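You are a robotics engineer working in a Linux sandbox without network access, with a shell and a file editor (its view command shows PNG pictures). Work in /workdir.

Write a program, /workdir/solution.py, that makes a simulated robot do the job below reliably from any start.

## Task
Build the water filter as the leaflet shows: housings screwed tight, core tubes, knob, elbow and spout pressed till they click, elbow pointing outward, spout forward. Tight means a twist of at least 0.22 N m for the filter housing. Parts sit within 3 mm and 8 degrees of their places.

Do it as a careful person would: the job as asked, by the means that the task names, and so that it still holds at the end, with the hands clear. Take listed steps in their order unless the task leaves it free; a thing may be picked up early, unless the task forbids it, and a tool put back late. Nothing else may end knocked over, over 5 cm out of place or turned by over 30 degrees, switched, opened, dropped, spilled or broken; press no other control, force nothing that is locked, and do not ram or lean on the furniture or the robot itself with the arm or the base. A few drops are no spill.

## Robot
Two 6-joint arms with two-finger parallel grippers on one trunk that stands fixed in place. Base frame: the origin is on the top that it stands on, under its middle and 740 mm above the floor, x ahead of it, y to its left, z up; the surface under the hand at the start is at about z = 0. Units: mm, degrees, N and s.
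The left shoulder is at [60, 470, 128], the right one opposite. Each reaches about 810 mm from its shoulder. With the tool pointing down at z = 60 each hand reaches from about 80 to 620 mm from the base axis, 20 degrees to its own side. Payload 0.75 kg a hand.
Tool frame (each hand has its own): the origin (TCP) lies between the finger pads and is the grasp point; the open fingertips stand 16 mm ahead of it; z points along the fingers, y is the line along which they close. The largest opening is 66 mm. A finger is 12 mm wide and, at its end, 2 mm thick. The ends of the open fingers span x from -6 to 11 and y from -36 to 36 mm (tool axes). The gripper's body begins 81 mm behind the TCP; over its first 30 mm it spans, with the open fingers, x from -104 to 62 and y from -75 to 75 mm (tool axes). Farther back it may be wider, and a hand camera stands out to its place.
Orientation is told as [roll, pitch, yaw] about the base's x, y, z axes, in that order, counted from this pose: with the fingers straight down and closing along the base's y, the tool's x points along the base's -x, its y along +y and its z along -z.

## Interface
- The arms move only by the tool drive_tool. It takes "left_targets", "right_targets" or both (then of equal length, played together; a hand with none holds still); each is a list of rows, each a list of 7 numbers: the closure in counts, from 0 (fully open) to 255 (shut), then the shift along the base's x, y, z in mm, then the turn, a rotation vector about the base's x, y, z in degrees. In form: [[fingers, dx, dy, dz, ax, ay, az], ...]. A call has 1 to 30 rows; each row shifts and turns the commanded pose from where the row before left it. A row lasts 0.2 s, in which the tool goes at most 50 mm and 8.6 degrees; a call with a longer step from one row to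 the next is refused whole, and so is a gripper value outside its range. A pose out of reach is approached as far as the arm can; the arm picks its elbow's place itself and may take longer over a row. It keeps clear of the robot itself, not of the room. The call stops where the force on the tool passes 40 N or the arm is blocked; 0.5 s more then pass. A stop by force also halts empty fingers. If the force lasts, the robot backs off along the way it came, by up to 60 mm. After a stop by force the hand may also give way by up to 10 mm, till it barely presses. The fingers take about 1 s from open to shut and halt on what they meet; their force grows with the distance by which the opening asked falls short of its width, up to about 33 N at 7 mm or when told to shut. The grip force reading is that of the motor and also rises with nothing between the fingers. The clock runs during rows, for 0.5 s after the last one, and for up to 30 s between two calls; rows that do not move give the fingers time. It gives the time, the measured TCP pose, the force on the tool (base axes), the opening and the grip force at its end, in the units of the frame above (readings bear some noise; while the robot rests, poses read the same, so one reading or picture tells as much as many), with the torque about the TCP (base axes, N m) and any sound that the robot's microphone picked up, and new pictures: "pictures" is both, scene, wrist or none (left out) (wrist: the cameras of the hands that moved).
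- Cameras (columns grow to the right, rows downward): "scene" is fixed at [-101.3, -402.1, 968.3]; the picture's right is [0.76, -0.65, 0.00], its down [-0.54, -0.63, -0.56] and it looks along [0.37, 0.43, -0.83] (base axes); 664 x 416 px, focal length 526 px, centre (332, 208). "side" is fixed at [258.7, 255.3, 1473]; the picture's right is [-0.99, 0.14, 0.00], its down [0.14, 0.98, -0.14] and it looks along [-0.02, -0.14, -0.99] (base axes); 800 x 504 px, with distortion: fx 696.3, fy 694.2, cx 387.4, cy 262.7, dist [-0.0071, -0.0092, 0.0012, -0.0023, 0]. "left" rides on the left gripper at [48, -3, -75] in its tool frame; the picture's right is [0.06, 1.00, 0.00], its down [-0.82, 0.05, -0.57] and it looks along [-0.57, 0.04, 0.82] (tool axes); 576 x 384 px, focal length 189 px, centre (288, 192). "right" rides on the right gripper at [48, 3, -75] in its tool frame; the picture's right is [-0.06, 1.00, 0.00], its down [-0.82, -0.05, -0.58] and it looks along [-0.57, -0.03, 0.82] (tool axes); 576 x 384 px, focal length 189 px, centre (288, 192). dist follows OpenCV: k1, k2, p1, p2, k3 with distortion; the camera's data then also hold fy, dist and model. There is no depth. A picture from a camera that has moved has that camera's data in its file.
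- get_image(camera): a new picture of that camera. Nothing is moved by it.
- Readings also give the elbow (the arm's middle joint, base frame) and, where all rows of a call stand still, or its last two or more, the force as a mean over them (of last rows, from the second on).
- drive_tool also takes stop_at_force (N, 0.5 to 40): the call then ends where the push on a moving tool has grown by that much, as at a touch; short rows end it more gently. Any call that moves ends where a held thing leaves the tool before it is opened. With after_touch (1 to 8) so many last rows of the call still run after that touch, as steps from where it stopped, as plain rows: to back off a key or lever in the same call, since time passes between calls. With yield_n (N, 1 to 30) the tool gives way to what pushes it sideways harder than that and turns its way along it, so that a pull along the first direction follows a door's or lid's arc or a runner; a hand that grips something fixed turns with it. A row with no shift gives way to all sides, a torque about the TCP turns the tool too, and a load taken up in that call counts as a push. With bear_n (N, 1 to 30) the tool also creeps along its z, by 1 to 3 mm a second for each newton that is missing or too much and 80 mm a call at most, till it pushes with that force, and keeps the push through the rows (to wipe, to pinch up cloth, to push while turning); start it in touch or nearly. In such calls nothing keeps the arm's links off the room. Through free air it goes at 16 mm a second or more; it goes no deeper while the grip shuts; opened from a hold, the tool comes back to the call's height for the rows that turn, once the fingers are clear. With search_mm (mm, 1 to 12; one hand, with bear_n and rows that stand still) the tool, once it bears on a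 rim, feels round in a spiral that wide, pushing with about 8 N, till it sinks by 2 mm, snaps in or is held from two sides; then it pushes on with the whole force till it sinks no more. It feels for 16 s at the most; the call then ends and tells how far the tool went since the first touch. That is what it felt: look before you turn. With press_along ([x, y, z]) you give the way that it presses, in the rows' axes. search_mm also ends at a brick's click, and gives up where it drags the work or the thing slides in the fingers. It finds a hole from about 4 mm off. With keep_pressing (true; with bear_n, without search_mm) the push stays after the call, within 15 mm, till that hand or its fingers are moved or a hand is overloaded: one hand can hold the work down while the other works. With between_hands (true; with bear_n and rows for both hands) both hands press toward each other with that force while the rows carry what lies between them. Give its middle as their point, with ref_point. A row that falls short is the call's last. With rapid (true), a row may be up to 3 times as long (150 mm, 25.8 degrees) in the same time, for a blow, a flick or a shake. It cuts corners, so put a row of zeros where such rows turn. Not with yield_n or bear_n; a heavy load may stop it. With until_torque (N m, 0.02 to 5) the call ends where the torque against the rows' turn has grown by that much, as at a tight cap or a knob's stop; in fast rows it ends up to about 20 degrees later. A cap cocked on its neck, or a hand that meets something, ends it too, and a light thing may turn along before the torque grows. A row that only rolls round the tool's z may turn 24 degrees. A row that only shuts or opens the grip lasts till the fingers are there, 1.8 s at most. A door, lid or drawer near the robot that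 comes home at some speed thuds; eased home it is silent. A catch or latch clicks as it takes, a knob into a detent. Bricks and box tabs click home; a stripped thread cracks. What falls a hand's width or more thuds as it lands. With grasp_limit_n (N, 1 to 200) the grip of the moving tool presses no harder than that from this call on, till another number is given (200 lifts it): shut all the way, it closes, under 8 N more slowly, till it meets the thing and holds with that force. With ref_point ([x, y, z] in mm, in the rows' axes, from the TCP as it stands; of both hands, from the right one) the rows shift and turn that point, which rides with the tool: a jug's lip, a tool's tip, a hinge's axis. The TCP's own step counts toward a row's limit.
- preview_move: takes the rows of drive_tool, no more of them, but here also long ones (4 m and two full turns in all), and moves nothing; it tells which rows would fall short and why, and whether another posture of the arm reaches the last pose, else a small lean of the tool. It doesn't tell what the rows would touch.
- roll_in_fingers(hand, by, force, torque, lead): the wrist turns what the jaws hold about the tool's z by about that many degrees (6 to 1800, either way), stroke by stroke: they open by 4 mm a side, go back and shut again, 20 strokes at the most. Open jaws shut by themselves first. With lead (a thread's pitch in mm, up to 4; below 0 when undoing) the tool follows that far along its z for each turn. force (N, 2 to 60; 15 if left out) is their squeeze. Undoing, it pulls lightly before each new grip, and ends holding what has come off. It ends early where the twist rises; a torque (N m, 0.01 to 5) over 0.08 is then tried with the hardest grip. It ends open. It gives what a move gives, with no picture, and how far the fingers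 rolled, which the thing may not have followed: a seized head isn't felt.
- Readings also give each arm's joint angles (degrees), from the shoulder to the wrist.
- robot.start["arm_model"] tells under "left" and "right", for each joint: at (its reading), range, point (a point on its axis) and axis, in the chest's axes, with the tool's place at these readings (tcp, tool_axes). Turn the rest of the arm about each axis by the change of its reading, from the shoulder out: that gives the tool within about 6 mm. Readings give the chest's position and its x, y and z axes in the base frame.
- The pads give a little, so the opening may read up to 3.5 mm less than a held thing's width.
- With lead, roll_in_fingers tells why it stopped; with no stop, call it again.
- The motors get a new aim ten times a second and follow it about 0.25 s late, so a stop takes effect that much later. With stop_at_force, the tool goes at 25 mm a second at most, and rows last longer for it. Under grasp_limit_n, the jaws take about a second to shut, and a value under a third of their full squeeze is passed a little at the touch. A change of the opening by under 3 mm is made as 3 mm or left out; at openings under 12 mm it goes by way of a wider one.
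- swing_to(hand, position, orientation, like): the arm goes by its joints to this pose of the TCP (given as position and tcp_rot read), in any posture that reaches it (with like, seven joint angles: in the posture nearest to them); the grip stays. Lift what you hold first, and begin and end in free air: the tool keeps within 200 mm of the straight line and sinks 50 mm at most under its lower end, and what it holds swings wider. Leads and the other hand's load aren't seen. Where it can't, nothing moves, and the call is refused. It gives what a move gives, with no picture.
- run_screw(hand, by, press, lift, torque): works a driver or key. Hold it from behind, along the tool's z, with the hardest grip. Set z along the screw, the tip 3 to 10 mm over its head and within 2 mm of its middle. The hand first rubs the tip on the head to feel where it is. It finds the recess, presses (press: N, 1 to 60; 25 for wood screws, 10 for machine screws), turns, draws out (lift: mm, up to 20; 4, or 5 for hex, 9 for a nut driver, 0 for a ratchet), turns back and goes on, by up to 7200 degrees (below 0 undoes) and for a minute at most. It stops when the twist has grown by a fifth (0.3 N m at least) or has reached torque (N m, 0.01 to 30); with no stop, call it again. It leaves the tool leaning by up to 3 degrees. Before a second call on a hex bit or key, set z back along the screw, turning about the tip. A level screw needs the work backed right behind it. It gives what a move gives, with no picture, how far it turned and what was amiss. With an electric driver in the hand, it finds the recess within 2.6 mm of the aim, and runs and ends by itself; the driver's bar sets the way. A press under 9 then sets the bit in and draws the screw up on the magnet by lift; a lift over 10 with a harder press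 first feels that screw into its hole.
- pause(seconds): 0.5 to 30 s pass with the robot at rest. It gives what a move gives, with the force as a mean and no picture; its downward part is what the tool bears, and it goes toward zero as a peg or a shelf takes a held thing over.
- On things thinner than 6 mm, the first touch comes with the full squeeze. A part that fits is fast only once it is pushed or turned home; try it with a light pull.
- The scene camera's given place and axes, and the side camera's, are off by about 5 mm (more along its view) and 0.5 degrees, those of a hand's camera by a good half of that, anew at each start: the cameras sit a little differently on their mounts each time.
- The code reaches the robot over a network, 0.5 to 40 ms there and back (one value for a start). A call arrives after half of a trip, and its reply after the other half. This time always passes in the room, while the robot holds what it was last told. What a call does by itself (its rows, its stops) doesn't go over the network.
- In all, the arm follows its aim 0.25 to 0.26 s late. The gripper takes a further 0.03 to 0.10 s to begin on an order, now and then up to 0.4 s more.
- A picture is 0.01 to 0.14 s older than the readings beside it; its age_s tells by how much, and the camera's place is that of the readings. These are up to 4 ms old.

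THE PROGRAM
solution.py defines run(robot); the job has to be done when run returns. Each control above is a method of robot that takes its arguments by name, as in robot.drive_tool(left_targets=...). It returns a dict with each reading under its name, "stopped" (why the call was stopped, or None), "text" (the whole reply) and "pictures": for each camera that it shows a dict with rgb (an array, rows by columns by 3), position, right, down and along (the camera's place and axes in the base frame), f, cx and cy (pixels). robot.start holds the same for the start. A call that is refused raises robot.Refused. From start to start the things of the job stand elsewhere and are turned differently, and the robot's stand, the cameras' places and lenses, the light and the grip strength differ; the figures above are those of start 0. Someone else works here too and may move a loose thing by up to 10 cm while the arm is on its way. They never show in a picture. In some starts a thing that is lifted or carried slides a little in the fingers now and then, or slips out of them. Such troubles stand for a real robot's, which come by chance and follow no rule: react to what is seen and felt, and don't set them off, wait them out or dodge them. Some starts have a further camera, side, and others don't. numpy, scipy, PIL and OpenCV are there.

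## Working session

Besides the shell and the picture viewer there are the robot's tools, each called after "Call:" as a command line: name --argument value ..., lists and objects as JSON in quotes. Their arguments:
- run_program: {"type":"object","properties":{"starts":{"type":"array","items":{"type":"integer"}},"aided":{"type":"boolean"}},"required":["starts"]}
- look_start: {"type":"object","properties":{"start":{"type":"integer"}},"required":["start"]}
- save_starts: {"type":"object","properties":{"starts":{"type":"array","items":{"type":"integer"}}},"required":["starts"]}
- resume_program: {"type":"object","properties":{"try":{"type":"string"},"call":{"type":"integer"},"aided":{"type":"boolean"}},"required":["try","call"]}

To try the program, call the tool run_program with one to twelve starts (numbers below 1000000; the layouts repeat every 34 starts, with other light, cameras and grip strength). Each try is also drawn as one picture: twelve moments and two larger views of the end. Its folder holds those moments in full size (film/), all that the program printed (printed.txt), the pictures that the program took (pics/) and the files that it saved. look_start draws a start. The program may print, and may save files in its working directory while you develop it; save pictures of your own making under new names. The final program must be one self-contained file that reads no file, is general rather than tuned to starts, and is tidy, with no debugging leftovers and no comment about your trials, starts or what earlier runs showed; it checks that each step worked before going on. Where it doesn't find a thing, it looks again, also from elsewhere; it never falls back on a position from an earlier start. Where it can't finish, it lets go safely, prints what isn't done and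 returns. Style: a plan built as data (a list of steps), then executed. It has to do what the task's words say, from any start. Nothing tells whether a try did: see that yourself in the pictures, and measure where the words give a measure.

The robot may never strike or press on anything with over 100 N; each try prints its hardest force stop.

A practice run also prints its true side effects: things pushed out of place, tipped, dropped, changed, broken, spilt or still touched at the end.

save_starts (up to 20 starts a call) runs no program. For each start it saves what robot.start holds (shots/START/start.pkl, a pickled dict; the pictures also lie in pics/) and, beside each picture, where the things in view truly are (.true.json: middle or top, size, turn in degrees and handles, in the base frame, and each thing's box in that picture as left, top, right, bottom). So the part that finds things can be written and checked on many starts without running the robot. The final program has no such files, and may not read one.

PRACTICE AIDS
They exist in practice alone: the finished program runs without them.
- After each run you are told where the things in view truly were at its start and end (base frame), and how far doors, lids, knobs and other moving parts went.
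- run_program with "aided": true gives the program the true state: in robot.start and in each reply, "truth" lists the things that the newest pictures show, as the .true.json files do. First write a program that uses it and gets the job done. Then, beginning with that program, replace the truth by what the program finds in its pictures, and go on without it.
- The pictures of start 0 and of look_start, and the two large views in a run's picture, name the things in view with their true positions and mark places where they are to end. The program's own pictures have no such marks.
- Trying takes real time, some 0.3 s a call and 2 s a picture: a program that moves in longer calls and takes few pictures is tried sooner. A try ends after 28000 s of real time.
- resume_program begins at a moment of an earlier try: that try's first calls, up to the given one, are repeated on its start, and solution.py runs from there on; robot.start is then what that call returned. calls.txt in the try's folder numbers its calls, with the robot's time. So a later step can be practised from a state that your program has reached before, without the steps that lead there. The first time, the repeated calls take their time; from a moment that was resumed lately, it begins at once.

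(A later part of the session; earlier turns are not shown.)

```bash
cd /workdir && cat src/job.py
```

```text
# ---------------------------------------------------------------- handling the parts

TAKE_RISE, SLACK = 45.0, 2.0
FINGERTIPS = np.array([PAD_X, 0, FINGERTIP])


@dataclass
class Step:
    """One part to fit. Heights are those of its lower end: where it meets its place, how far it goes freely
    while it is held, where it ends, and what it has to pass over on the way."""
    what: str
    kind: str
    place: tuple
    rim: float
    free: float
    seat: float
    fasten: str = "lay"
    pointing: float = 0.0
    over: float = 0.0

    @property
    def top(self):
        """The height above which the part is carried to its place."""
        return max(self.rim, self.over)

    @property
    def inside(self):
        """Below this height the part has surely gone in; after a very short way that can't be felt."""
        way = self.rim - self.free
        return self.rim - min(way / 2, 3) if way > 3.2 else np.inf

    def pose(self, height):
        return at(*self.place, height) @ spun(self.pointing)


class Handler(Workplace):
    """Takes parts up, follows them in the fingers and puts them down."""

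    def __init__(self, robot):
        super().__init__(robot)
        self.last_seen = []
        for kind in KINDS.values():
            kind.grasps = Grasps(kind, kind.grips)

    def loose(self, name):
        return [part for part in self.parts if part.name == name and part.seat is None]

    def lose(self, part, point):
        """Note that a part has to be looked for, beginning near a point."""
        self.parts.remove(part)
        self.last_seen.append((part.kind, np.array(point)))

    def look_for(self, kind):
        """Find the parts that went astray, and a loose part of a kind if none is known. Returns whether one is at hand."""
        while self.last_seen:
            self.search_near(*self.last_seen.pop())
        if not self.loose(kind.name) and not self.search_table(kind):
            raise Failure(f"no {kind.name} is to be seen")
        for part in self.loose(kind.name):
            if kind.tall and part.T[2, 2] > 0.9:
                T = self.see_turn(part)
                if T is None:
                    self.lose(part, part.T[:3, 3])
                else:
                    part.T = T
        return bool(self.loose(kind.name))

    def free_spots(self, part, radius, count):
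        """Some places with room to put a part down, by turns near where it is and where both arms reach."""
        points = np.array([(x, y, 8.0) for x in range(135, 481, 15) for y in range(-345, 481, 15)])
        room = np.min([body.gap(points, radius + 60) for body in self.standing([part])], axis=0) - radius
        anchors, spots = [(2 * part.middle + self.base.T[:3, 3]) / 3, (250, 0, 0)], []
        while len(spots) < count and room.max() > 14:
            worth = np.where(room > 14, np.minimum(room, 50) - 0.2 * np.linalg.norm(points - anchors[len(spots) % 2], axis=1), -np.inf)
            spots.append(at(*points[worth.argmax(), :2]))
            room[np.linalg.norm(points - points[worth.argmax()], axis=1) < 50] = 0
        return spots

    def costs_at(self, part, T):
        """For each arm, the cost of each grasp of a part that rests at a pose."""
        return np.array([grasp_costs(arm, part.kind, T, approach_opening, TAKE_RISE, self.standing([part])) for arm in self.arms])

    def standing_stopovers(self, part):
        """Poses in which a part could be stood on the table, each with the costs of its grasps there."""
        for spot in self.free_spots(part, part.solids[0].radius, 14) if part.kind.stands else ():
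            costs = self.costs_at(part, at(0, 0, 1) @ spot)
            for turns in range(1 if part.kind.round else len(TURNS)):
                yield spot @ TURNS[turns], np.roll(costs, -turns, 2)

    def lying_stopovers(self, part):
        """The same for a part that is laid down as it lay, but elsewhere and turned."""
        middle = part.middle
        rest = at(-middle[0], -middle[1], -self.level(middle)) @ part.T
        for spot in self.free_spots(part, 0.85 * part.reach, 4) if part.T[2, 2] < 0.9 else ():
            for turning in TURNS[::2]:
                yield spot @ turning @ rest, self.costs_at(part, spot @ turning @ rest)

    def permitted(self, arm, tool):
        """Whether the robot lets a hand come to a pose, with some room to spare; near the shoulder it is asked."""
        if shoulder_room(arm, tool) > 25:
            return True
        self.park([other for other in self.arms if other is not arm])
        nearer = at(*4 * unit(arm.kin.shoulder[:2] - tool[:2, 3])) @ tool
        return arm.reaches(route(arm, at(0, 0, TAKE_RISE) @ nearer, self.obstacles(arm)) + [arm.kin.inverse(nearer)])

    def choose(self, step):
        """The easiest way to get a part of the step's kind to its place, or at least a stage nearer to it."""
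        kind, parts = KINDS[step.kind], self.loose(step.kind)
        parts = [part for part in parts if self.level(part.middle) == BASE_TOP] or parts
        target, rise = self.base.T @ step.pose(step.free + 1.5), step.top - step.free + 12
        leave = np.array([grasp_costs(arm, kind, target, release_opening, rise, self.standing(), step.fasten == "click") for arm in self.arms])
        leave += np.array([[10.0 * grip.lying] for grip, _ in kind.grasps.classes])
        ways = [Ways(self.arms, part, self.costs_at(part, part.T), leave) for part in parts]
        for enough, stopovers in ((5, self.standing_stopovers), (13, self.lying_stopovers)):
            if min(way.best().cost for way in ways) > enough:
                for way in ways:
                    way.widen(stopovers(way.part))
        while True:
            way = min(ways, key=lambda option: option.best().cost)
            best = way.best()
            if not np.isfinite(best.cost):
                for part in parts:
                    self.lose(part, part.middle)
                raise Failure(f"there is no way to bring the {step.kind} to its place")
            if self.permitted(best.arm, best.part.T @ kind.grasps.tools[best.grasp]):
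                break
            way.bar(best)
        trace("choose", step.what, best.arm.hand, best.cost, kind.grasps.classes[best.grasp[0]][0].height, kind.grasps.classes[best.grasp[0]][1], int(best.grasp[1]), best.part.T[:3, 3], None if best.stopover is None else best.stopover[:3, 2:].T.ravel())  # dbg
        return best

    def confirm(self, view, part, reach):
        """A loose part's pose as a close view shows it, or None if it is not there."""
        keep("confirm", self, view.arm, part=self.parts.index(part), reach=reach)  # dbg
        kind, others, upright = part.kind, self.things([part]), part.T[2, 2] > 0.99
        leans = all(angle(part.T[2, :3], rest[2, :3]) > 4 for rest in kind.rests) and (abs(part.T[2, 2]) > 0.07 or not kind.round)
        turns = not upright or not kind.round and not kind.tall
        if any(np.linalg.norm(part.T[:3, 3] - T[:3, 3]) < 6 for T in self.racked(kind)) and kind.name != "ring":
            reach = min(reach, 6)
        shifts = np.linspace(-reach, reach, 2 * int(reach / 1.3) + 1)
        swept = sweep([view], part, others, spread(part.T, shifts, shifts, (-8, -4, 0, 4, 8) if turns else (0,)))
        prior = (3, 3, 1.5, 2, 2, 6) if leans else (3, 3, 1.0, 0.3, 0.3, 6 if turns else 0.02)

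        def tested(guess, doubt=0.0):
            score, T = examine([view], part.moved(guess), others, prior, (4, 2.5, 1.5, 1.5))
            return score - doubt, T

        tried = [tested(part.T), tested(swept)]
        if upright and turns and reach > 3:
            tried += [tested(swept @ spun(yaw), 0.04) for yaw in range(20, 360, 20)]
        score, T = max(tried, key=lambda option: option[0])
        if 0.15 < score < 0.5:
            tried += [tested(at(*unit(view.eye - apply(T, part.centre)) * way) @ T, 0.1) for way in (-5, 5)]
            score, T = max(tried, key=lambda option: option[0])
        trace("confirm", part.name, score, difference(T, part.T, part.centre), np.sort([s for s, _ in tried])[::-1][:3], "leans" * bool(leans))  # dbg
        if score < 0.32:
            return None
        part.T = nudged(part.T, difference(T, part.T, part.centre) * (1, 1, 0, leans, leans, 1), part.centre)
        return T

    def holds(self, arm):
        return -4 < arm.width - arm.grip.width < 2

    def take(self, transfer):
        """Pick a part up; false if a close look shows that it has to be taken in another way."""
        arm, part, kind = transfer.arm, transfer.part, transfer.part.kind
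        grip, tool = kind.grasps.classes[transfer.grasp[0]][0], kind.grasps.tools[transfer.grasp]
        planned = part.T @ tool
        arm.shunned.append(planned)
        arm.open_to(approach_opening(grip))
        self.go(arm, backed_off(planned, part, FAR - 1), picture=True)
        seen = self.confirm(self.view(arm.hand, arm.reply), part, 14)
        if seen is None:
            before = part.T
            if self.level(part.middle) == RACK_TOP:
                self.find_again(arm, self.rack)
            if np.linalg.norm(difference(part.T, before)[:3]) < 5:
                self.lose(part, part.middle)
            return False
        change = difference(part.T @ tool, planned)
        if np.linalg.norm(change[:3]) > 6 or np.linalg.norm(change[3:]) > 10:
            arm.shunned.pop()
            return False
        above = backed_off(seen @ tool, part.moved(seen), 5)
        arm.follow(arm.line(above) + arm.line(seen @ tool, 10, above), picture=True)
        closer = self.confirm(self.view(arm.hand, arm.reply), part, 3)
        seen = seen if closer is None else closer
        if arm.settle(seen @ tool, across=1.3, height=1.2, lean=1.5, tries=5) > 5:
            raise Failure(f"something keeps the fingers from the {part.name}")
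        arm.fingers(0)
        trace("gripped", arm.width, arm.reply[arm.hand + "_gripper_force"], difference(seen @ tool, arm.T))  # dbg
        arm.part, arm.grip, arm.carried, arm.heard = part, grip, inv(arm.T) @ seen, ""
        arm.pinch = apply(tool, FINGERTIPS - grip.depth * EZ)
        if not self.holds(arm):
            self.let_go(arm)
            raise Failure(f"the fingers missed the {part.name}")
        axis = arm.carried[:3, 2]
        arm.carried = nudged(arm.carried, np.r_[0, -apply(arm.carried, arm.pinch)[1], 0, np.degrees(np.cross(axis, axis * (1, 0, 1)))], arm.pinch)
        arm.follow(arm.line(at(0, 0, 35) @ arm.T, 10), picture=True, free=False)
        arm.shunned.pop()
        self.see_held(arm, self.view(arm.hand, arm.reply))
        return True

    def see_held(self, arm, view, pressed=False):
        """Measure how a part sits in the fingers, where it may have slid or swung, all the more if it was pressed."""
        keep("held", self, arm)  # dbg
        part, pivot, others = arm.part, arm.pinch, self.things()
        if not self.holds(arm):
            raise Failure(f"the {part.name} has slipped from the fingers")
        spin = 0.02 if part.kind.tall or part.kind.round and not arm.grip.aside else 4.0

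        def fitted(carried, prior):
            axes = np.c_[np.cross(EY, carried[:3, 2]), EY, carried[:3, 2]]
            T, agreed, count = fit([view], part.moved(arm.T @ carried), others, prior, widths=(5, 3, 2, 1.5, 1.5),
                                   place=lambda x: arm.T @ nudged(carried, np.r_[x[:3], axes @ x[3:]], pivot))
            return agreed / (count + 20), inv(arm.T) @ T, count

        firm = fitted(arm.carried, np.array([1.5, 0.7, 0.8, 2.0 if arm.grip.aside else 0.4, 0.6, spin]))
        way_out = FINGERTIP + 1 - apply(arm.carried, pivot)[2]
        slides = [arm.T @ nudged(arm.carried, np.array([x, 0, z, 0, swing, 0]), pivot)
                  for x in np.arange(-7.5, 8, 1.5) for z in np.arange(-9, np.clip(way_out, 1, 10), 1.5) for swing in range(-24, 25, 3)]
        guess = inv(arm.T) @ sweep([view], part.moved(arm.T @ firm[1]), others, np.array(slides))
        slid = fitted(guess, np.array([2.5, 0.7, 2.5, 3.0 if arm.grip.aside else 0.7, 4.0, spin]))
        doubt = 0.03 if pressed else 0.09 + 4.5 / (firm[2] + 20) + 0.003 * angle(slid[1][:3, 2], firm[1][:3, 2])
        trace("held", part.name, arm.width, "SLID" * bool(slid[0] > firm[0] + doubt), firm[0], difference(firm[1], arm.carried, pivot), slid[0], difference(slid[1], arm.carried, pivot))  # dbg
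        arm.sureness, arm.carried, _ = slid if slid[0] > firm[0] + doubt else firm

    def best_turn(self, arm, target, rise):
        """The turn about its own axis with which a held part is most easily left at a pose, or None if it can't be."""
        turns = TURNS if arm.part.kind.round else TURNS[:1]
        costs = pose_costs(arm, target @ turns @ inv(arm.carried), release_opening(arm.grip), rise, self.standing(), SLACK, presses=True)
        return turns[costs.argmin()] if np.isfinite(costs.min()) else None

    def check_reach(self, arm, tool):
        """Make sure that a hand can still get to a pose, now that it is known how its part sits."""
        if np.isinf(pose_costs(arm, tool[None], arm.width, 0, self.standing(), 2 * SLACK)[0]):
            raise Failure(f"the {arm.part.name} sits badly in the fingers")

    def finger_room(self, arm, rest):
        """How far above a resting pose the held part has to stay, to keep the fingertips off the table."""
        tips = hand_spheres(arm.width)[:12]
        return max(0.0, 1.5 - np.min(apply(rest @ inv(arm.carried), tips[:, :3])[:, 2] - tips[:, 3]))

    def put_down(self, arm, rest):
        """Put the held part on the table, in a pose in which it rests."""
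        part, turning = arm.part, self.best_turn(arm, at(0, 0, 3 + self.finger_room(arm, rest)) @ rest, TAKE_RISE)
        if turning is None:
            raise Failure(f"the {part.name} sits badly in the fingers")
        rest = rest @ turning
        arm.shunned.append(rest @ inv(arm.carried))
        self.go(arm, at(0, 0, 20 + self.finger_room(arm, rest)) @ rest @ inv(arm.carried), picture=True)
        self.see_held(arm, self.view(arm.hand, arm.reply))
        level = at(0, 0, self.finger_room(arm, rest)) @ rest @ inv(arm.carried)
        self.check_reach(arm, level)
        arm.follow(arm.line(at(0, 0, 2) @ level, 6), free=False)
        arm.sink(at(0, 0, -5) @ level, apply(arm.carried, (0, 0, 0) if rest[2, 2] > 0.9 else part.centre))
        trace("stood", difference(arm.T @ arm.carried, rest))  # dbg
        arm.shunned.pop()
        self.let_go(arm)
        part.T = at(*difference(part.T, rest)[:2]) @ rest
        if not (part.kind.tall and rest[2, 2] > 0.9) and self.confirm(self.view(arm.hand, arm.reply), part, 8) is None:
            self.lose(part, part.T[:3, 3])

    def put_aside(self, arm):
        """Put the held part on whatever free spot suits the hand best; askew, if it can't be put as it rests."""
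        part, options = arm.part, []
        part.T = arm.T @ arm.carried
        askew = [part.T] + [hand_pose((0, 0, 0), 0, tilt) @ arm.carried for tilt in (0, -30, 30)]
        rests = [(5 * (rest[2, 2] < 0.9), rest) for rest in part.kind.rests]
< truncated lines 271-380 >
...       force = np.inf
            before, height = height, difference(arm.T, level, point)[2]
            trace("pressed", force, difference(arm.T, level, point), arm.reply[arm.hand + "_contact_force"], arm.heard)  # dbg
            force += 4 * (before - height < 1.2)
        if "snap" in arm.heard:
            self.fast.add(step.what)
        return height

    def press_held(self, arm, step, level):
        """Press the held part home, ever harder, as long as it stays upright over its place."""
        for least, most in ((6, 6), (10, 14), (18, 26)):
            height = self.press(arm, step, level, arm.carried[:3, 3], least, most)
            if step.what in self.fast:
                return
            if most > 6 or height > step.free + 1:
                arm.play([], picture=True, still=1)
                level = self.look_and_align(arm, step, pressed=True)
                off = difference(arm.T, level, arm.carried[:3, 3])
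                trace("unclicked", off)  # dbg
                if np.hypot(*off[:2]) > 2.5 or np.hypot(*off[3:5]) > 7 or off[2] > step.rim - 2:
                    raise Failure(f"the {step.kind} does not go on straight")
        if off[2] > step.free + 2.5:
            raise Failure(f"the {step.kind} does not go on")

    def hover(self, step, part, height, tools, opening, rise, price=0.0):
        """Bring a hand over a part that stands in its place at some height, for the easiest of some tool poses in its frame.
        Returns the arm, which pose it is, and where the hand's camera says that pose would be with the part at height 0."""
        part.T = self.base.T @ step.pose(height)
        costs = np.array([price + pose_costs(arm, part.T @ tools, opening, rise, self.standing([part]), presses=True) for arm in self.arms])
        if not np.isfinite(costs.min()):
            raise Failure(f"no hand can press the {step.kind}")
        arm, best = self.arms[costs.min(1).argmin()], costs.min(0).argmin()
        trace("hover", arm.hand, costs.min(), int(best))  # dbg
        arm.open_to(opening)
        self.go(arm, at(0, 0, rise) @ part.T @ tools[best], picture=True)
        seen = self.see_base(self.view(arm.hand, arm.reply))
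        place = at(*apply(seen, (*step.place, height)) - height * EZ) @ spun(heading(seen[:3, 0]) + step.pointing)
        return arm, best, place @ tools[best]

    def install(self, arm, step):
        """Put the held part in its place and let go of it. Returns a view of it there."""
        turning = self.fitting_turn(arm, step)
        if turning is None:
            raise Failure(f"the {step.kind} sits badly in the fingers")
        arm.shunned.append(self.base.T @ step.pose(step.free) @ turning @ inv(arm.carried))
        self.go(arm, self.base.T @ step.pose(step.top + 12) @ turning @ inv(arm.carried), picture=True)
        level = self.look_and_align(arm, step)
        self.check_reach(arm, at(0, 0, step.free + 1.5) @ level)
        self.enter(arm, step, level)
        if step.fasten == "click" and ("snap" in arm.heard or not arm.part.kind.tall):
            self.press_held(arm, step, level)
        self.count_in(step, arm.part)
        self.let_go(arm)
        return self.view(arm.hand, arm.reply)

    def count_in(self, step, part):
        self.fitted[step.what], part.seat = part, step.pose(step.seat)
        part.T = self.base.T @ part.seat

    def see_fitted(self, step, view):
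        """How far a part is from its seat (a nudge in the base's axes), or None if the view does not show it there."""
        part = self.fitted[step.what]
        keep("fitted", self, view.arm, part=self.parts.index(part), step=step.what)  # dbg
        base, others = self.see_base(view), self.things([part])

        def tested(guess, tilt, doubt=0.0):
            hue = 0.55 if step.kind == "ring" else 0.25
            score, T = examine([view], part.moved(base @ guess), others, (1.5, 1.5, 3, tilt, tilt, 5), (5, 3, 2, 1.5), hue)
            return score - doubt, T

        tried = [tested(step.pose(height), 2) for height in np.arange(step.seat, min(step.rim + 1, step.seat + 30), 5)]
        if step.kind == "ring":
            tried += [tested(nudged(step.pose(step.rim - 6.5), np.r_[3 * way, 16 * np.cross(EZ, way)]), 5, 0.06) for way in TURNS[::3, :3, 0]]
        score, T = max(tried, key=lambda option: option[0])
        trace("FITTED", step.what, score, difference(inv(base) @ T, part.seat), np.array([s for s, _ in tried]))  # dbg
        if score > 0.4:
            return difference(inv(base) @ T, part.seat)
        sunk = step.seat + 2 * part.reach < step.rim
        return np.zeros(6) if sunk and hue_miss([view], part.moved(base @ part.seat), others) < 0.45 else None

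    def inspect(self, step, view=None):
        """The same, with further looks where a first view is lacking or does not tell."""
        off = self.see_fitted(step, view) if view else None
        point = apply(self.base.T, (*step.place, 0))[:2]
        for look in CHECK_LOOKS:
            if off is None:
                for view in self.look_at(self.nearest_arm(point), point, *look):
                    off = self.see_fitted(step, view)
        return off

    def square(self, step, height):
        """Pinch the bend of the spout that is loose on its port, which turns it just the right way;
        once it has clicked, it can't be turned."""
        tools = np.array([hand_pose((BEND_AHEAD, 0, BEND.height), facing, tilt) @ at(-PAD_X, 0, BEND.depth - FINGERTIP)
                          for facing in (0, 180) for tilt in BEND.tilts])
        arm, _, level = self.hover(step, self.fitted[step.what], height, tools, FULL_OPENING, 40)
        arm.follow(arm.line(at(0, 0, height) @ level, 8))
        arm.settle(at(0, 0, height) @ level)
        arm.fingers(0)
        pinched = abs(arm.width - BEND.width) < 2.5
        trace("squared", arm.width, difference(arm.T, level), arm.reply[arm.hand + "_contact_force"], arm.reply[arm.hand + "_wrist_torque"])  # dbg
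        arm.fingers(FULL_OPENING / 2)
        arm.follow(arm.line(at(0, 0, height + 40) @ level, 10))
        keep("squared", self, arm, part=self.parts.index(self.fitted[step.what]), step=step.what, pic=arm.play([], True, 1))  # dbg
        if not pinched:
            self.fitted.pop(step.what).seat = None
            raise Failure("the spout does not point the right way")

    def tamp(self, step, height, tilt):
        """Press a part that stands in its place at some height home with the fingertips: across the way
        that they were set before, and one on the side that is tilted up. Returns a view of it."""
        part = self.fitted[step.what]
        thumbs = Grasps(part.kind, [part.kind.thumb])
        tools = thumbs.tools.reshape(-1, 4, 4)
        spans = (step.pose(0) @ tools)[:, :3, 1]
        price = thumbs.cost.ravel() + 0.4 * np.abs(spans @ tilt) + sum(8 * (spans @ span) ** 4 for span in self.spans[-3:])
        arm, best, level = self.hover(step, part, height, tools, part.kind.thumb.width, 16, price)
        level = at(0, 0, -THUMB_GAP) @ level
        self.spans.append(spans[best])
        arm.follow(arm.line(at(0, 0, height + 5) @ level, 10))
        arm.settle(at(0, 0, height + 4) @ level, FINGERTIPS, across=0.8, tries=3)
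        arm.heard = ""
        arm.sink(at(0, 0, step.seat - 1) @ level, FINGERTIPS)
        self.press(arm, step, level, FINGERTIPS, 6, 30 if step.fasten == "click" else 10)
        trace("tamped", step.what, difference(arm.T, level, FINGERTIPS))  # dbg
        arm.relax()
        arm.follow(arm.line(at(0, 0, max(height, step.rim) + 30) @ level, 10), picture=True, free=False)
        return self.view(arm.hand, arm.reply)

    def screw(self, step):
        """Turn a housing down its thread, stroke by stroke, until it is tight. Returns a view of it."""
        part, options = self.fitted[step.what], []
        tools = self.base.T @ step.pose(SCREW_GRIP) @ TURNS @ pose(TOOL_DOWN)
        for arm in self.arms:
            costs = pose_costs(arm, tools, FULL_OPENING, 30, self.standing([part]), presses=True)
            rolls = arm.kin.inverse(tools)[:, 5]
            options.append((np.minimum(costs, 50)[np.abs(rolls) < STROKE / 2].mean(), np.abs(rolls + STROKE / 2).argmin(), arm))
        _, first, arm = min(options, key=lambda option: option[0])
        trace("screw", arm.hand, [round(o[0], 2) for o in options], arm.kin.inverse(tools[first]))  # dbg
        arm.open_to(FULL_OPENING)
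        self.go(arm, at(0, 0, 36) @ tools[first], picture=True)
        seen = self.see_base(self.view(arm.hand, arm.reply))
        goal, turned = pose(tools[first][:3, :3], apply(seen, (*step.place, SCREW_GRIP))), 0.0
        arm.follow(arm.line(goal, 10))
        while step.what not in self.fast:
            if turned > MOST_TURN:
                raise Failure("the housing does not get tight")
            arm.follow(between(arm, arm.q, arm.kin.inverse(goal)))
            if arm.settle(goal, across=0.9, tries=3) > 5:
                raise Failure("something keeps the fingers from the housing")
            arm.fingers(0)
            if abs(arm.width - 2 * part.solids[-1].radius + 2) > 3:
                raise Failure("the fingers missed the housing")
            arm.push(arm.T, -5 * EZ, rows=2)
            if turned > LATE_TURN and arm.twist() < 0.15:
                arm.rub(np.array([0, 0, SCREW_GRIP - step.rim]), 4.0)
            turned = self.stroke(arm, step, turned)
            arm.relax()
            arm.fingers(FULL_OPENING)
        arm.follow(arm.line(at(0, 0, 45) @ arm.T, 12), picture=True)
        return self.view(arm.hand, arm.reply)

    def stroke(self, arm, step, before):
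        """Turn the gripped housing on: freely at first, then in ever smaller steps. Returns its whole turn so far."""
        start, turned = arm.q[5], before
        if turned < RUN_DOWN - 20:
            arm.roll(min(STROKE, RUN_DOWN - turned), 8, until_torque=0.3)
        while True:
            turned, twist = before + arm.q[5] - start, arm.twist()
            trace("roll", turned, twist, arm.width, arm.reply[arm.hand + "_contact_force"])  # dbg
            if twist > (TIGHT if turned > NEARLY_DOWN else MOST_TWIST):
                self.fast.add(step.what)
            if step.what in self.fast or turned > before + STROKE - 6:
                return turned
            if arm.roll(10 if twist < 0.18 else 3.5, 3):
                raise Interrupted(arm.reply["stopped"])

    def secure(self, step, view):
        """See that a part is in its place, and screw or press it home where that is still to do."""
        soft, self.spans = step.kind == "ring", []
        for attempt in range(6):
            off = self.inspect(step, view)
            laid = step.fasten == "lay" and off is not None
            if step.what in self.fast or laid and off[2] < 2.8 + 2 * (attempt and not soft) and (attempt or np.hypot(*off[:2]) < 2.6):
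                return
            if off is None and (attempt > 1 or not soft):
                self.trace_missing(step)
                if step.what in self.fast:
                    return
            height = step.free if off is None else step.seat + max(off[2], 0)
            if laid and attempt > (3 if soft else 1) and height > step.rim - 10:
                part = self.fitted.pop(step.what)
                part.T, part.seat = at(0, 0, 3) @ self.base.T @ nudged(part.seat, off), None
                break
            if KINDS[step.kind].tall:
                self.square(step, height)
            view = self.screw(step) if step.fasten == "screw" else self.tamp(step, height, np.zeros(3) if off is None else off[3:])
        raise Failure(f"the {step.kind} does not go home")

    def trace_missing(self, step):
        """Look for a part that does not show in its place, and fail if it turns up elsewhere."""
        part = self.fitted.pop(step.what)
        self.parts.remove(part)
        found = self.search_near(part.kind, part.T[:3, 3]) or self.search_table(part.kind)
        if found and np.linalg.norm((found.middle - part.middle)[:2]) > 6:
            raise Failure(f"the {step.kind} is not in its place")
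        self.parts = [other for other in self.parts if other is not found] + [part]
        self.count_in(step, part)
        if step.fasten == "lay":
            self.fast.add(step.what)
            print(f"The {step.what} does not show clearly in its place, but it is nowhere else.")

    def raise_clear(self, arm, step):
        """After a trouble, note what a hand has lost or has to leave in its place, and raise the hand clear."""
        arm.relax()
        tip = apply(arm.T, arm.carried[:3, 3] if arm.part else FINGERTIPS)
        away = np.linalg.norm(tip[:2] - apply(self.base.T, (*step.place, 0))[:2])
        if arm.part and "snap" in arm.heard and away < 8:
            self.fast.add(step.what)
        if arm.part and (step.what in self.fast or not self.holds(arm)):
            part, arm.part = arm.part, None
            if away < 8 or step.what in self.fast:
                self.count_in(step, part)
            else:
                self.lose(part, tip)
        if not arm.part and arm.closure == 255:
            arm.fingers(arm.width + 10)
        rise = max(step.top + 12 - tip[2], 10 if arm.part else 30) if away < 40 else 30
        if arm.T[2, 3] < 280:
            arm.follow(arm.line(at(0, 0, rise) @ arm.T, 10), free=False)

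    def perform(self, step):
        """Do one step, with fresh tries after a trouble."""
        for attempt in range(TRIES):
            try:
                for arm in self.busy():
                    arm.resync()
                view, holder = None, next((arm for arm in self.arms if arm.part), None)
                if holder and (attempt % 2 == 0 or holder.sureness < 0.18 or self.fitting_turn(holder, step) is None):
                    self.put_aside(holder)
                    holder = None
                if step.what not in self.fitted:
                    view = self.install(holder or self.fetch(step), step)
                self.secure(step, view)
                for arm in self.arms:
                    arm.shunned = []
                return
            except (Failure, Interrupted, self.robot.Refused) as trouble:
                reason = str(trouble)
                trace("TROUBLE", step.what, trouble); print("TROUBLE", _T["n"], step.what, str(trouble)[:70])  # dbg
                for arm in self.busy():
                    with suppress(Interrupted, self.robot.Refused):
                        self.raise_clear(arm, step)
        raise Failure(reason)

    def leave(self):
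        """Put down what is held and draw the hands back."""
        for arm in self.busy():
            for _ in range(3):
                with suppress(Failure, Interrupted, self.robot.Refused):
                    if arm.part and self.holds(arm):
                        self.put_aside(arm)
                    arm.part = None
                    self.park([arm])
```

```bash
cd /workdir && sed -n 262,385p src/job.py
```

```text
        if not (part.kind.tall and rest[2, 2] > 0.9) and self.confirm(self.view(arm.hand, arm.reply), part, 8) is None:
            self.lose(part, part.T[:3, 3])

    def put_aside(self, arm):
        """Put the held part on whatever free spot suits the hand best; askew, if it can't be put as it rests."""
        part, options = arm.part, []
        part.T = arm.T @ arm.carried
        askew = [part.T] + [hand_pose((0, 0, 0), 0, tilt) @ arm.carried for tilt in (0, -30, 30)]
        rests = [(5 * (rest[2, 2] < 0.9), rest) for rest in part.kind.rests]
        rests += [(30 + 2 * apply(T, part.centre)[2] - 2 * lowest(part, T), at(*-apply(T, part.centre)[:2], -lowest(part, T)) @ T) for T in askew]
        for price, rest in rests:
            rolls = TURNS if part.kind.round and price == 5 else TURNS[:1]
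            for spot, roll in itertools.product(self.free_spots(part, 0.85 * part.reach if price else part.solids[0].radius, 6), rolls):
                tools = at(0, 0, 3 + self.finger_room(arm, rest @ roll)) @ spot @ TURNS @ rest @ roll @ inv(arm.carried)
                costs = pose_costs(arm, tools, release_opening(arm.grip), TAKE_RISE, self.standing())
                options.append((costs.min() + price, price, spot @ TURNS[costs.argmin()] @ rest @ roll))
        if not options:
            raise Failure(f"there is no room to put the {part.name} down")
        _, price, rest = min(options, key=lambda option: option[0])
        self.put_down(arm, rest)
        if price > 5 and part in self.parts:
            self.lose(part, apply(rest, part.centre))

    def let_go(self, arm):
        """Open the fingers and draw them off, with a picture of what they leave."""
        arm.relax()
        q, T, part, arm.part = arm.q, arm.T, arm.part, None
        part.T = T @ arm.carried
        arm.fingers(release_opening(arm.grip))
        trace("opened", difference(arm.T, T)[:3])  # dbg
        arm.follow(arm.line(backed_off(T, part, 22), 12, T), picture=True, start=q)

    def fetch(self, step):
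        """Get a part into a hand that can bring it to its place."""
        for _ in range(8):
            transfer = self.look_for(KINDS[step.kind]) and self.choose(step)
            if transfer and self.take(transfer):
                if transfer.stopover is None:
                    return transfer.arm
                self.put_down(transfer.arm, transfer.stopover)
        raise Failure(f"the {step.kind} could not be taken")


# ---------------------------------------------------------------- fitting the parts

TRIES, INWARD = 7, 0.4
BEND, BEND_AHEAD = Grip(117, 9.0, 9, STEEP[:9]), 30.0
SCREW_GRIP, STROKE, RUN_DOWN, NEARLY_DOWN, LATE_TURN, MOST_TURN = 148.0, 240.0, 1020.0, 1060.0, 1400.0, 2900.0
TIGHT, MOST_TWIST = 0.45, 0.8
CHECK_LOOKS = [(0, -25, 200, -12), (60, 20, 200, -5), (-60, 20, 200, -5)]


class Job(Handler):
    """Fits the parts to the base, and checks each."""

    def __init__(self, robot):
        super().__init__(robot)
        self.fitted, self.fast, self.spans = {}, set(), []

    def see_base(self, view):
        """The base's pose as an arm's camera shows it from where that arm is."""
        arm = view.arm
        held = [arm.part.moved(arm.T @ arm.carried)] if arm.part else []
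        others, guess = self.things([self.base]) + held, self.base
        for wide in (False, True):
            if wide:
                shifts = np.arange(-20, 21, 2.0)
                guess = guess.moved(sweep([view], guess, others, spread(guess.T, shifts, shifts, np.arange(-8, 8.1, 1.0))))
            T, agreed, count = fit([view], guess, others, (4, 4, 2, 0.5, 0.5, 1.5), widths=(7, 4, 2.5, 1.5, 1.5))
            trace("base", int(agreed), count, difference(T, self.base.T))  # dbg
            if count < 30:
                return self.base.T
            if agreed > (0.4 if wide and np.linalg.norm(difference(T, self.base.T)[:3]) < 5 else 0.55) * count:
                self.move(self.base, at(*T[:2, 3]) @ spun(heading(T[:3, 0])))
                return T
        self.find_again(arm, self.base)
        raise Failure("the base was not where it had been")

    def look_and_align(self, arm, step, pressed=False):
        """From the hand's last picture: the tool pose that has the held part upright over its place, at height 0."""
        view = self.view(arm.hand, arm.reply)
        self.see_held(arm, view, pressed)
        seen, held = self.see_base(view), arm.T @ arm.carried
        facing = heading(held[:3, 0]) if arm.part.kind.round else heading(seen[:3, 0]) + step.pointing
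        place = at(*apply(seen, (*step.place, step.rim)) - step.rim * EZ) @ spun(facing)
        return place @ at(*-INWARD * unit(arm.pinch * (1, 1, 0)) * bool(arm.grip.aside)) @ inv(arm.carried)

    def fitting_turn(self, arm, step):
        return self.best_turn(arm, self.base.T @ step.pose(step.free + 3), step.top - step.free + 10)

    def enter(self, arm, step, level):
        """Lower the held part onto or into its place, feeling for it if need be."""
        tip, floor = arm.carried[:3, 3], max(step.rim - 6.5, step.free - 0.8)
        for height in sorted({step.top, step.rim}, reverse=True):
            arm.follow(arm.line(at(0, 0, height + 3.5) @ level, 10), free=height == step.top)
            arm.settle(at(0, 0, height + 3) @ level, tip, across=0.7 if height == step.rim else 1.2, tries=4)
        height = floor + arm.sink(at(0, 0, floor) @ level, tip)
        caught = min(step.inside, max(step.free + 1, step.rim - 3))
        rubs = [(2.5, floor + 1.3 if step.fasten == "click" else caught), (4.5, caught)] if np.isfinite(step.inside) else [(2.0, caught)]
        for reach, above in rubs:
            if height > above:
                arm.rub(tip, reach)
                trace("rubbed", reach, difference(arm.T, level, tip))  # dbg
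                height = floor + arm.sink(at(0, 0, floor) @ level, tip)
        trace("enter", step.kind, difference(arm.T, level, tip))  # dbg
        if height > step.inside and step.fasten != "screw":
            raise Failure(f"the {step.kind} did not go into its place")
        if step.free < floor - 1:
            arm.follow(arm.line(at(0, 0, step.free) @ level, 8), free=False)
            arm.sink(at(0, 0, step.free - 0.8) @ level, tip)

    def press(self, arm, step, level, point, least, most):
        """Press a part down, harder whenever it does not move, until it clicks or should be home. Returns its height."""
        force, height = least, difference(arm.T, level, point)[2]
        while force <= most and "snap" not in arm.heard and height > step.seat - (3.5 if step.fasten == "click" else 0):
            try:
                arm.push(at(0, 0, max(height - 1, step.seat - 1)) @ level, -force * EZ, point)
            except Interrupted:
                force = np.inf
            before, height = height, difference(arm.T, level, point)[2]
            trace("pressed", force, difference(arm.T, level, point), arm.reply[arm.hand + "_contact_force"], arm.heard)  # dbg
            force += 4 * (before - height < 1.2)
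        if "snap" in arm.heard:
            self.fast.add(step.what)
```

```bash
cd /workdir && cat src/parts.py src/find.py src/steps.py
```

```text
# ---------------------------------------------------------------- the filter's parts

WHITE, GREY, BLACK, CHROME = (1.44, 1.4, 1.36), (0.84, 0.84, 0.87), (0.3, 0.3, 0.32), (0.7, 0.7, 0.72)
BLUE, GREEN, RED, YELLOW = (0.32, 0.55, 1.05), (0.45, 0.9, 0.57), (1.15, 0.39, 0.36), (1.3, 1.02, 0.34)
ORANGE, WOOD, GLASS = (1.28, 0.58, 0.32), (1.05, 0.8, 0.55), (0.7, 0.81, 0.88)

BASE_TOP, BOSS_TOP, PORT_TOP, PIN_TOP, TUBE_TOP = 29.0, 44.9, 58.0, 39.5, 137.0
BOSSES = {"sediment": (-85.0, 18.3), "carbon": (0.0, 18.3), "mineral": (85.0, 18.3)}
INLET, OUTLET, PIN = (-142.8, 18.3), (142.8, 18.3), (-142.6, -37.7)
RACK_TOP, RACK_PEG = 8.0, (45.0, 105.0)
RACK_RINGS = [(-42.4, y, 16.0) for y in (-95.0, 0.0, 95.0)]
RACK_TUBES = [(45.0, y, RACK_TOP) for y in (-110.0, -55.0, 0.0)]
RACK_PLACES = {"ring": RACK_RINGS, "tube": RACK_TUBES, "spout": [(*RACK_PEG, RACK_TOP)]}


def is_shiny(solid):
    return np.array_equal(solid.colour, CHROME)


def base_solids():
    solids = [Box((-163.6, -61.4, 3), (163.6, 61.4, BASE_TOP), WHITE)]
    for x, y in BOSSES.values():
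        solids += [Tube(23.25, BASE_TOP, BOSS_TOP, WHITE, 19.45, at(x, y), inside=(0.5,) * 3, side=(1.8, 1.75, 1.7)),
                   Tube(11.1, BASE_TOP, BOSS_TOP, GREY, 5.3, at(x, y), side=(0.45,) * 3),
                   Tube(19.45, BASE_TOP, BASE_TOP + 0.2, BLACK, 0, at(x, y), edges=False)]
    for x, y in (INLET, OUTLET):
        solids += [Tube(13.3, BASE_TOP, PORT_TOP, GREY, 8.4, at(x, y)),
                   Tube(8.4, BASE_TOP, BASE_TOP + 0.2, BLACK, 0, at(x, y), edges=False)]
    for x, colour in ((0.0, BLACK), (85.0, GREEN)):
        solids.append(Box((x - 31.8, -49.6, BASE_TOP), (x + 31.8, -27.8, BASE_TOP + 0.1), colour))
    return solids + [Tube(3, BASE_TOP, PIN_TOP, GREY, 0, at(*PIN), edges=False)]


def rack_solids():
    solids = [Box((-80.3, -139.8, 0), (80.3, 139.8, RACK_TOP), WOOD),
              Tube(12.7, RACK_TOP, 17, WOOD, 0, at(*RACK_PEG))]
    for x, y, z in RACK_RINGS:
        solids += [Box((x - 33, y + d - 3, RACK_TOP), (x + 33, y + d + 3, z), WOOD) for d in (-12, 12)]
    return solids + [Tube(11.8, RACK_TOP, 26, WOOD, 6.4, at(x, y)) for x, y, _ in RACK_TUBES]


def leaflet_solids():
    return [Box((0, -215, -4), (305, 215, 0), WHITE, pose(turn(EY, -58), (0, 0, 5))),
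            Box((10, -215, 0), (170, 215, 4), WHITE, edges=False)]


def behind_leaflet(T):
    """The room under a leaflet that stands at a pose, and the wall that it stands before."""
    return [Body("leaflet's back", [Box((0, -215, -150), (305, 215, 0), WHITE, leaflet_solids()[0].frame)], T),
            Body("wall", [Box((215, -900, 0), (400, 900, 900), WHITE)], at(*T[:2, 3]))]


def cartridge_solids(colour):
    return [Tube(18.3, 0, 70, colour, 5.8)] + [Tube(18.5, z, z + 3.5, GREY, 18.3) for z in (2.5, 64)]


def spout_solids():
    bends = [(0, 0, 18), (0, 0, 96), (3, 0, 106.5), (10.5, 0, 114), (21, 0, 117), (32, 0, 117), (42, 0, 113), (46, 0, 103), (46, 0, 96)]
    return [Tube(17.5, 0, 18, CHROME)] + [rod(a, b, 4.5, CHROME) for a, b in zip(bends, bends[1:])]


def lying(length, radius):
    return pose(turn(EY, 90), (-length / 2, 0, radius))


def upturned(length):
    return pose(turn(EX, 180), (0, 0, length))


def spout_lying(side):
    return pose(turn(EY, 97) @ turn(EZ, 90 * side), (-55, 0, 18.5))


@dataclass
class Grip:
    """A pinch across a part's axis. Tilts are those of the fingers from that axis; depth is how far the tips overlap."""
    height: float
    width: float
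    depth: float
    tilts: tuple
    cost: float = 0.0
    aside: float = 0.0
    lying: bool = False


@dataclass
class Kind:
    """A sort of part: its shape about its own z, how it may rest on a top, how it is held, and where fingertips press it.
    A tall one's turn does not show from close by. Guards are room that the hand leaves free, lest it turn the part."""
    name: str
    solids: list
    rests: list
    grips: list
    thumb: Grip = None
    round: bool = True
    stands: bool = True
    tall: bool = False
    guards: list = field(default_factory=list)
    grasps: object = field(default=None, repr=False)


UPRIGHT, THUMB_GAP = np.eye(4), 4.0
STEEP, ACROSS = (0, 10, -10, 20, -20, 30, -30, 40, -40, 50, -50), (30, -30, 45, -45, 60, -60, 75, -75, 90, -90)


def across(height, width, depth, cost, tilts=ACROSS):
    return Grip(height, width, depth, tilts, cost, lying=True)


def thumb(height, opening, tilts=STEEP[:7]):
    return Grip(height + THUMB_GAP, opening, 0, tilts)


KINDS = {kind.name: kind for kind in [
    Kind("ring", [Tube(29, 0, 5, ORANGE, 23.8)], [UPRIGHT],
         [Grip(3.7, 6, 2, STEEP[:7], aside=aside) for aside in (26.4, -26.4)], thumb(5, 52, STEEP[:5])),
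    Kind("tube", [Tube(4.9, 0, 108, GREY)], [lying(108, 5)],
         [Grip(66, 10, 16, (0, 10, 20, 30)), across(70, 10, 3, 3)], thumb(108, 0), stands=False),
    *[Kind(name + " cartridge", cartridge_solids(colour), [UPRIGHT, lying(70, 18.5)],
           [Grip(55, 37, 14, STEEP), across(45, 37, 10, 3)], thumb(70, 24))
      for name, colour in (("white", WHITE), ("black", BLACK), ("green", GREEN))],
    Kind("disc", [Tube(21, 0, 3.6, BLUE, 5.4), Tube(11, 3.6, 16, BLUE, 5.4)], [UPRIGHT],
         [Grip(11, 22, 5, STEEP), Grip(12, 22, 4, STEEP, 0.5)], thumb(3.6, 30)),
    Kind("housing", [Tube(28.5, 0, 15, WHITE, 24), Tube(26, 15, 106.5, GLASS), Tube(28.2, 106.5, 114.5, WHITE)],
         [lying(114.5, 28.5), UPRIGHT],
         [Grip(110, 57, 14, (0, 10, -10, 20, 30)), Grip(110, 57, 14, (-20, -30), 1.5),
          across(72, 56, 12, 1), across(92, 56, 12, 1), across(52, 56, 12, 3, ACROSS[4:]), across(32, 56, 12, 5, ACROSS[4:])]),
    *[Kind(name, [Tube(radius, 0, 16, colour, creases=False)], [UPRIGHT, lying(16, 8)],
           [Grip(12.5, 16, 4, STEEP), across(12.5, 16, 3, 3)], thumb(16, 0, STEEP[:3]))
      for name, radius, colour in (("strainer", 7.5, YELLOW), ("valve", 7.85, RED))],
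    Kind("knob", [Tube(12.95, 0, 15.4, BLACK, creases=False)], [UPRIGHT],
         [Grip(9.5, 26, 6, STEEP), Grip(11, 26, 4.5, STEEP, 0.5)], thumb(15.4, 0)),
    Kind("elbow", [Tube(17.7, 0, 12.1, WHITE), Tube(11, 12.1, 25.2, WHITE), rod((0, 0, 19.6), (33.8, 0, 19.6), 3.8, WHITE)],
         [UPRIGHT], [Grip(8, 35, 5, STEEP), Grip(9, 35, 3.5, STEEP, 0.5)], thumb(25.2, 0), round=False),
    Kind("spout", spout_solids(), [spout_lying(1), spout_lying(-1), UPRIGHT],
         [Grip(11, 34, 6, (30, 40, 50)), Grip(33, 9.5, 8, (30, 40, 50), 2.5), Grip(85, 9.5, 16, STEEP[:9], 6),
          *[across(height, 9.5, 8, 2, (45, 60, 75, 90)) for height in (40, 55, 70)],
          *[across(height, 9.5, 8, 5, (-75, -90)) for height in (45, 65)]],
         thumb(18, 22, (30, 40)), round=False, tall=True, guards=[rod((44, y, 92), (44, y, 112), 17, CHROME) for y in (-12, 12)]),
]}


class Part(Body):
    def __init__(self, kind, T=None):
        super().__init__(kind.name, kind.solids, T)
        self.kind, self.seat = kind, None


# ---------------------------------------------------------------- finding things

TABLE_AREA = ((-30.0, -470.0), (720.0, 660.0))
ALL_TURNS, HEIGHTS = range(0, 360, 12), (6.0, 16.0, 29.0, 48.0, 70.0, 116.0)


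def tinged(colours):
    """Colours with their hue stressed over their brightness."""
    return 2.2 * colours - 1.2 * colours.mean(-1, keepdims=True)


class Overhead:
    """Plan views of an area, made from several views; at each height the things that end there show sharply."""

    def __init__(self, views, area=TABLE_AREA, step=2.5):
        self.views, self.step, self.layers, self.known = views, step, {}, []
        self.x, self.y = np.meshgrid(*(np.arange(a, b, step) for a, b in zip(*area)), indexing="ij")

    def layer(self, z):
        """Colour and smoothness of the plane at a height, and where it is seen at all."""
        if z not in self.layers:
            points = np.stack([self.x, self.y, z + 0 * self.x], -1).astype(np.float32)
            values, coarseness = [], []
            for view in self.views:
                local = (points - view.eye.astype(np.float32)) @ view.T[:3, :3].astype(np.float32)
                pixels = view.pixels(local)
                grain = np.einsum("ijk,ijk->ij", local, local) / view.f / max(view.eye[2] - z, 1)
                values.append(cv2.remap(view.textured(), pixels.astype(np.float32), None, cv2.INTER_LINEAR))
                coarseness.append(np.where(view.sees(pixels) & (local[..., 2] > 20) & (grain < 6), grain, np.inf))
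            best = np.argsort(coarseness, axis=0)[:5]
            seen = np.isfinite(np.take_along_axis(np.array(coarseness), best, 0))
            ranked = np.sort(np.where(seen[..., None], np.take_along_axis(np.array(values), best[..., None], 0), np.inf), axis=0)
            count = seen.sum(0)[None, ..., None]
            middle = (np.take_along_axis(ranked, np.maximum(count - 1, 0) // 2, 0) + np.take_along_axis(ranked, count // 2, 0))[0] / 2
            self.layers[z] = np.where(count[0] > 0, middle, 1).astype(np.float32), count[0, ..., 0] > 0
        return self.layers[z]

    def under(self, body, margin):
        """Where a body stands, or within a margin of it."""
        covered = np.zeros(self.x.shape, np.uint8)
        for solid in body.solids:
            corners = apply(body.T @ solid.frame, solid.outline(np.zeros(3), 6.0)[0])
            if corners[:, 2].min() < 60:
                cells = np.rint((corners[:, :2] - (self.x[0, 0], self.y[0, 0])) / self.step).astype(np.int32)
                cv2.fillConvexPoly(covered, cv2.convexHull(cells[:, ::-1].copy()), 1)
        size = 2 * int(margin / self.step) + 1
        return cv2.dilate(covered, cv2.getStructuringElement(cv2.MORPH_ELLIPSE, (size, size))) > 0

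    def explain(self, bodies):
        """From now on, take what looks like these bodies in their places for bare table."""
        self.known += [(self.under(body, 6), body.name) for body in bodies]

    def surroundings(self):
        """All wide areas that look unlike the table and are not yet explained."""
        colours = self.unexplained(HEIGHTS[0])[..., :3]
        grey = np.maximum(colours.mean(-1), 0.05)
        odd = ((grey < 0.62) | (np.ptp(colours, axis=-1) > 0.22 * grey)).astype(np.uint8)
        disc = cv2.getStructuringElement(cv2.MORPH_ELLIPSE, (int(75 / self.step) | 1,) * 2)
        return cv2.morphologyEx(cv2.blur(255 * odd, (int(30 / self.step),) * 2) // 150, cv2.MORPH_OPEN, disc)

    def explain_surroundings(self):
        """From now on, pass over the surroundings."""
        disc = cv2.getStructuringElement(cv2.MORPH_ELLIPSE, (int(36 / self.step) | 1,) * 2)
        self.known.append((cv2.dilate(self.surroundings(), disc) > 0, "surroundings"))

    def unexplained(self, z):
        image = self.layer(z)[0].copy()
        hue = image[..., :3] / np.maximum(image[..., :3].mean(-1, keepdims=True), 0.05)
        for covered, name in self.known:
            if name == "rack":
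                covered = covered & (np.linalg.norm(hue - np.divide(WOOD, np.mean(WOOD)), axis=-1) < 0.27)
            elif name == "base":
                covered = covered & (np.ptp(hue, axis=-1) < 0.6)
            image[covered] = 1
        return image


class Surroundings:
    """What lies round the work, such as trays and bins: a low obstacle of unknown shape."""

    middle, reach, height = np.zeros(3), 2000.0, 45.0

    def __init__(self, overhead):
        self.corner, self.step = np.array([overhead.x[0, 0], overhead.y[0, 0]]), overhead.step
        self.distance = cv2.distanceTransform(1 - overhead.surroundings(), cv2.DIST_L2, 3) * overhead.step

    def gap(self, points, within=None):
        cells = np.clip(np.rint((points[:, :2] - self.corner) / self.step).astype(int), 0, np.array(self.distance.shape) - 1)
        return np.hypot(self.distance[cells[:, 0], cells[:, 1]], np.maximum(points[:, 2] - self.height, 0))


def overlap(part, other):
    """Whether two parts would take up much the same room."""
    return np.mean(other.gap(apply(part.T, part_spheres(part)[:, :3])) < 1.5) > 0.2 or (
        part.kind is other.kind and np.linalg.norm(part.middle - other.middle) < 0.6 * part.reach)


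def stencil(body, step):
    """A body's plan view with a margin of table: colours, weights, and the usual height of what shows."""
    half = int((np.hypot(*body.middle[:2]) + body.reach + 12) / step)
    x, y = np.meshgrid(*[(np.arange(-2 * half - 1, 2 * half + 1) + 0.5) * step / 2] * 2, indexing="ij")
    rays = np.c_[x.ravel(), y.ravel(), np.full(x.size, -5000.0)]
    depth, colours, who = cast([body], np.array([0, 0, 5000.0]), rays / np.linalg.norm(rays, axis=1, keepdims=True))
    size = (2 * half + 1,) * 2
    covered = (who == 0).reshape(x.shape).astype(np.float32)
    shade = 1 - 0.5 * (1 - covered) * cv2.GaussianBlur(covered, (0, 0), 10 / step)
    colours = cv2.GaussianBlur(colours.reshape(*x.shape, 3).astype(np.float32) * shade[..., None], (0, 0), 3 / step)
    inside = cv2.resize(covered, size, interpolation=cv2.INTER_AREA)
    weights = cv2.dilate(inside, cv2.getStructuringElement(cv2.MORPH_ELLIPSE, (11, 11) if is_shiny(body.solids[0]) else (7, 7)))
    return cv2.resize(colours, size, interpolation=cv2.INTER_AREA), weights / weights.sum(), np.percentile(5000 - depth[who == 0], 60)


def candidates(overhead, body, turns, count):
    """The likeliest poses of a body that rests on a top as its own pose says, each with its likeness."""
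    colours, weights, height = stencil(body, overhead.step)
    half, image = len(weights) // 2, overhead.unexplained(min(HEIGHTS, key=lambda z: abs(z - height)))
    if is_shiny(body.solids[0]):
        image, colours = image[..., 3:], np.maximum(4 * cv2.GaussianBlur(colours, (0, 0), 1.4)[..., :1] - 3, 0.7)
    else:
        image, colours = tinged(image[..., :3]), tinged(colours)
    usual = np.tensordot(weights, colours, 2)
    energy = np.sum(weights[..., None] * (colours - usual) ** 2)
    powers = np.dstack([image, np.sum(image ** 2, axis=-1)])
    best, yaws = np.full(overhead.x.shape, -np.inf), np.zeros(overhead.x.shape)
    for yaw in turns:
        turning = cv2.getRotationMatrix2D((half, half), yaw, 1)
        pattern = cv2.warpAffine(np.dstack([weights[..., None] * (colours - usual), weights]), turning, weights.shape)
        means = cv2.filter2D(powers, -1, pattern[..., -1] / pattern[..., -1].sum())
        shared = sum(cv2.filter2D(image[..., c], -1, pattern[..., c]) for c in range(len(usual)))
        scatter = means[..., -1] + np.sum(0.3 * (means[..., :-1] - usual) ** 2 - means[..., :-1] ** 2, axis=-1)
        likeness = 2 * shared / (energy + scatter)
        yaws[likeness > best], best = yaw, np.maximum(best, likeness)
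    found = []
    for _ in range(count):
        k = np.unravel_index(best.argmax(), best.shape)
        found.append((best[k], at(overhead.x[k], overhead.y[k]) @ spun(yaws[k]) @ body.T))
        best[np.hypot(overhead.x - overhead.x[k], overhead.y - overhead.y[k]) < max(0.5 * body.reach, 12)] = -np.inf
    return found


def sweep(views, body, others, poses):
    """Of many poses near the body's own, the one whose edges the views bear out best."""
    sets = [Edges(view.blurred(1.2), body, others, 4, stride=1.5) for view in views]
    support = [sum(len(edges) * edges.support(some) for edges in sets) for some in np.array_split(poses, len(poses) // 1000 + 1)]
    return poses[np.concatenate(support).argmax()]


def spread(T, xs, ys, yaws=(0,)):
    """A pose shifted over a grid, and turned about its own upright."""
    turned = [pose(turn(EZ, yaw) @ T[:3, :3], T[:3, 3]) for yaw in yaws]
    shifts = np.zeros((len(xs) * len(ys), 1, 4, 4))
    shifts[:, 0, :2, 3] = list(itertools.product(xs, ys))
    return (shifts + turned).reshape(-1, 4, 4)


def nearest_views(views, body, count):
    """The views that show a body largest."""
    middle, ranked = body.middle, []
    around = middle + 0.6 * body.reach * np.vstack([np.zeros(3), np.eye(3), -np.eye(3)])
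    for view in views:
        share = np.mean(view.sees(view.project(around)))
        if share > 0.5 and (middle - view.eye) @ view.T[:3, 2] > 20:
            ranked.append((np.linalg.norm(middle - view.eye) / view.f / share ** 2, len(ranked), view))
    return [view for _, _, view in sorted(ranked)[:count]]


def hue_miss(views, body, others):
    """How far the hue that the views show on a body is from its own."""
    misses = []
    for view in views:
        middle = body.middle
        steps = np.linspace(-1, 1, 15) * view.f * body.reach / np.linalg.norm(middle - view.eye)
        pixels = view.project(middle) + np.array(list(itertools.product(steps, steps)))
        pixels = pixels[view.sees(pixels)]
        _, expected, who = cast([body, *others], view.eye, view.rays(pixels))
        seen, expected = view.colours(pixels[who == 0]) + 0.15, expected[who == 0] + 0.15
        misses += list(np.linalg.norm(seen / seen.mean(1, keepdims=True) - expected / expected.mean(1, keepdims=True), axis=1))
    return np.median(misses) if misses else 1.0


def examine(views, body, others, prior=(4, 4, 0.7, 0.3, 0.3, 6), widths=(4, 2.5, 2), hue=0.25):
    """Fit a guessed pose to the views that show it best. Returns how well they bear it out (0 to 1), and the pose."""
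    views = nearest_views(views, body, 4) if len(views) > 1 else views
    T, agreed, count = fit(views, body, others, prior, widths=widths, slack=1.3)
    return agreed / (count + 12) * np.clip(2 - hue_miss(views, body.moved(T), others) / hue, 0, 1), T


# ---------------------------------------------------------------- the plan

CARTRIDGES = {"sediment": "white cartridge", "carbon": "black cartridge", "mineral": "green cartridge"}

PLAN = [
    *[Step(f"{name} seal ring", "ring", boss, BOSS_TOP, 43.5, BASE_TOP) for name, boss in BOSSES.items()],
    *[Step(f"{name} core tube", "tube", boss, BOSS_TOP, 31, BASE_TOP, "click") for name, boss in BOSSES.items()],
    *[Step(f"{name} cartridge", CARTRIDGES[name], boss, TUBE_TOP, BOSS_TOP, BOSS_TOP) for name, boss in BOSSES.items()],
    *[Step(f"{name} top disc", "disc", boss, TUBE_TOP, 115, 115) for name, boss in BOSSES.items()],
    *[Step(f"{name} housing", "housing", boss, BOSS_TOP, 41.2, 33.5, "screw", over=TUBE_TOP) for name, boss in BOSSES.items()],
    Step("inlet strainer", "strainer", INLET, PORT_TOP, 51.5, BASE_TOP),
    Step("check valve", "valve", OUTLET, PORT_TOP, 51.5, BASE_TOP),
    Step("knob", "knob", PIN, PIN_TOP, 32.5, BASE_TOP, "click"),
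    Step("elbow", "elbow", INLET, PORT_TOP, 51.5, 49.5, "click", pointing=180.0),
    Step("spout", "spout", OUTLET, PORT_TOP, 51.5, 49.5, "click", pointing=-90.0),
]


def run(robot):
    job, to_do = Job(robot), list(PLAN)
    try:
        views = job.survey()
        job.find_furniture(views)
        job.find_parts(views, [step.kind for step in PLAN])
        while to_do:
            if job.skipping(to_do): continue  # dbg
            job.perform(to_do[0])
            to_do.pop(0)
    except (Failure, Interrupted, robot.Refused) as trouble:
        print(f"Stopped: {trouble}. Not done: {', '.join(step.what for step in to_do)}.")
    finally:
        job.leave()
```

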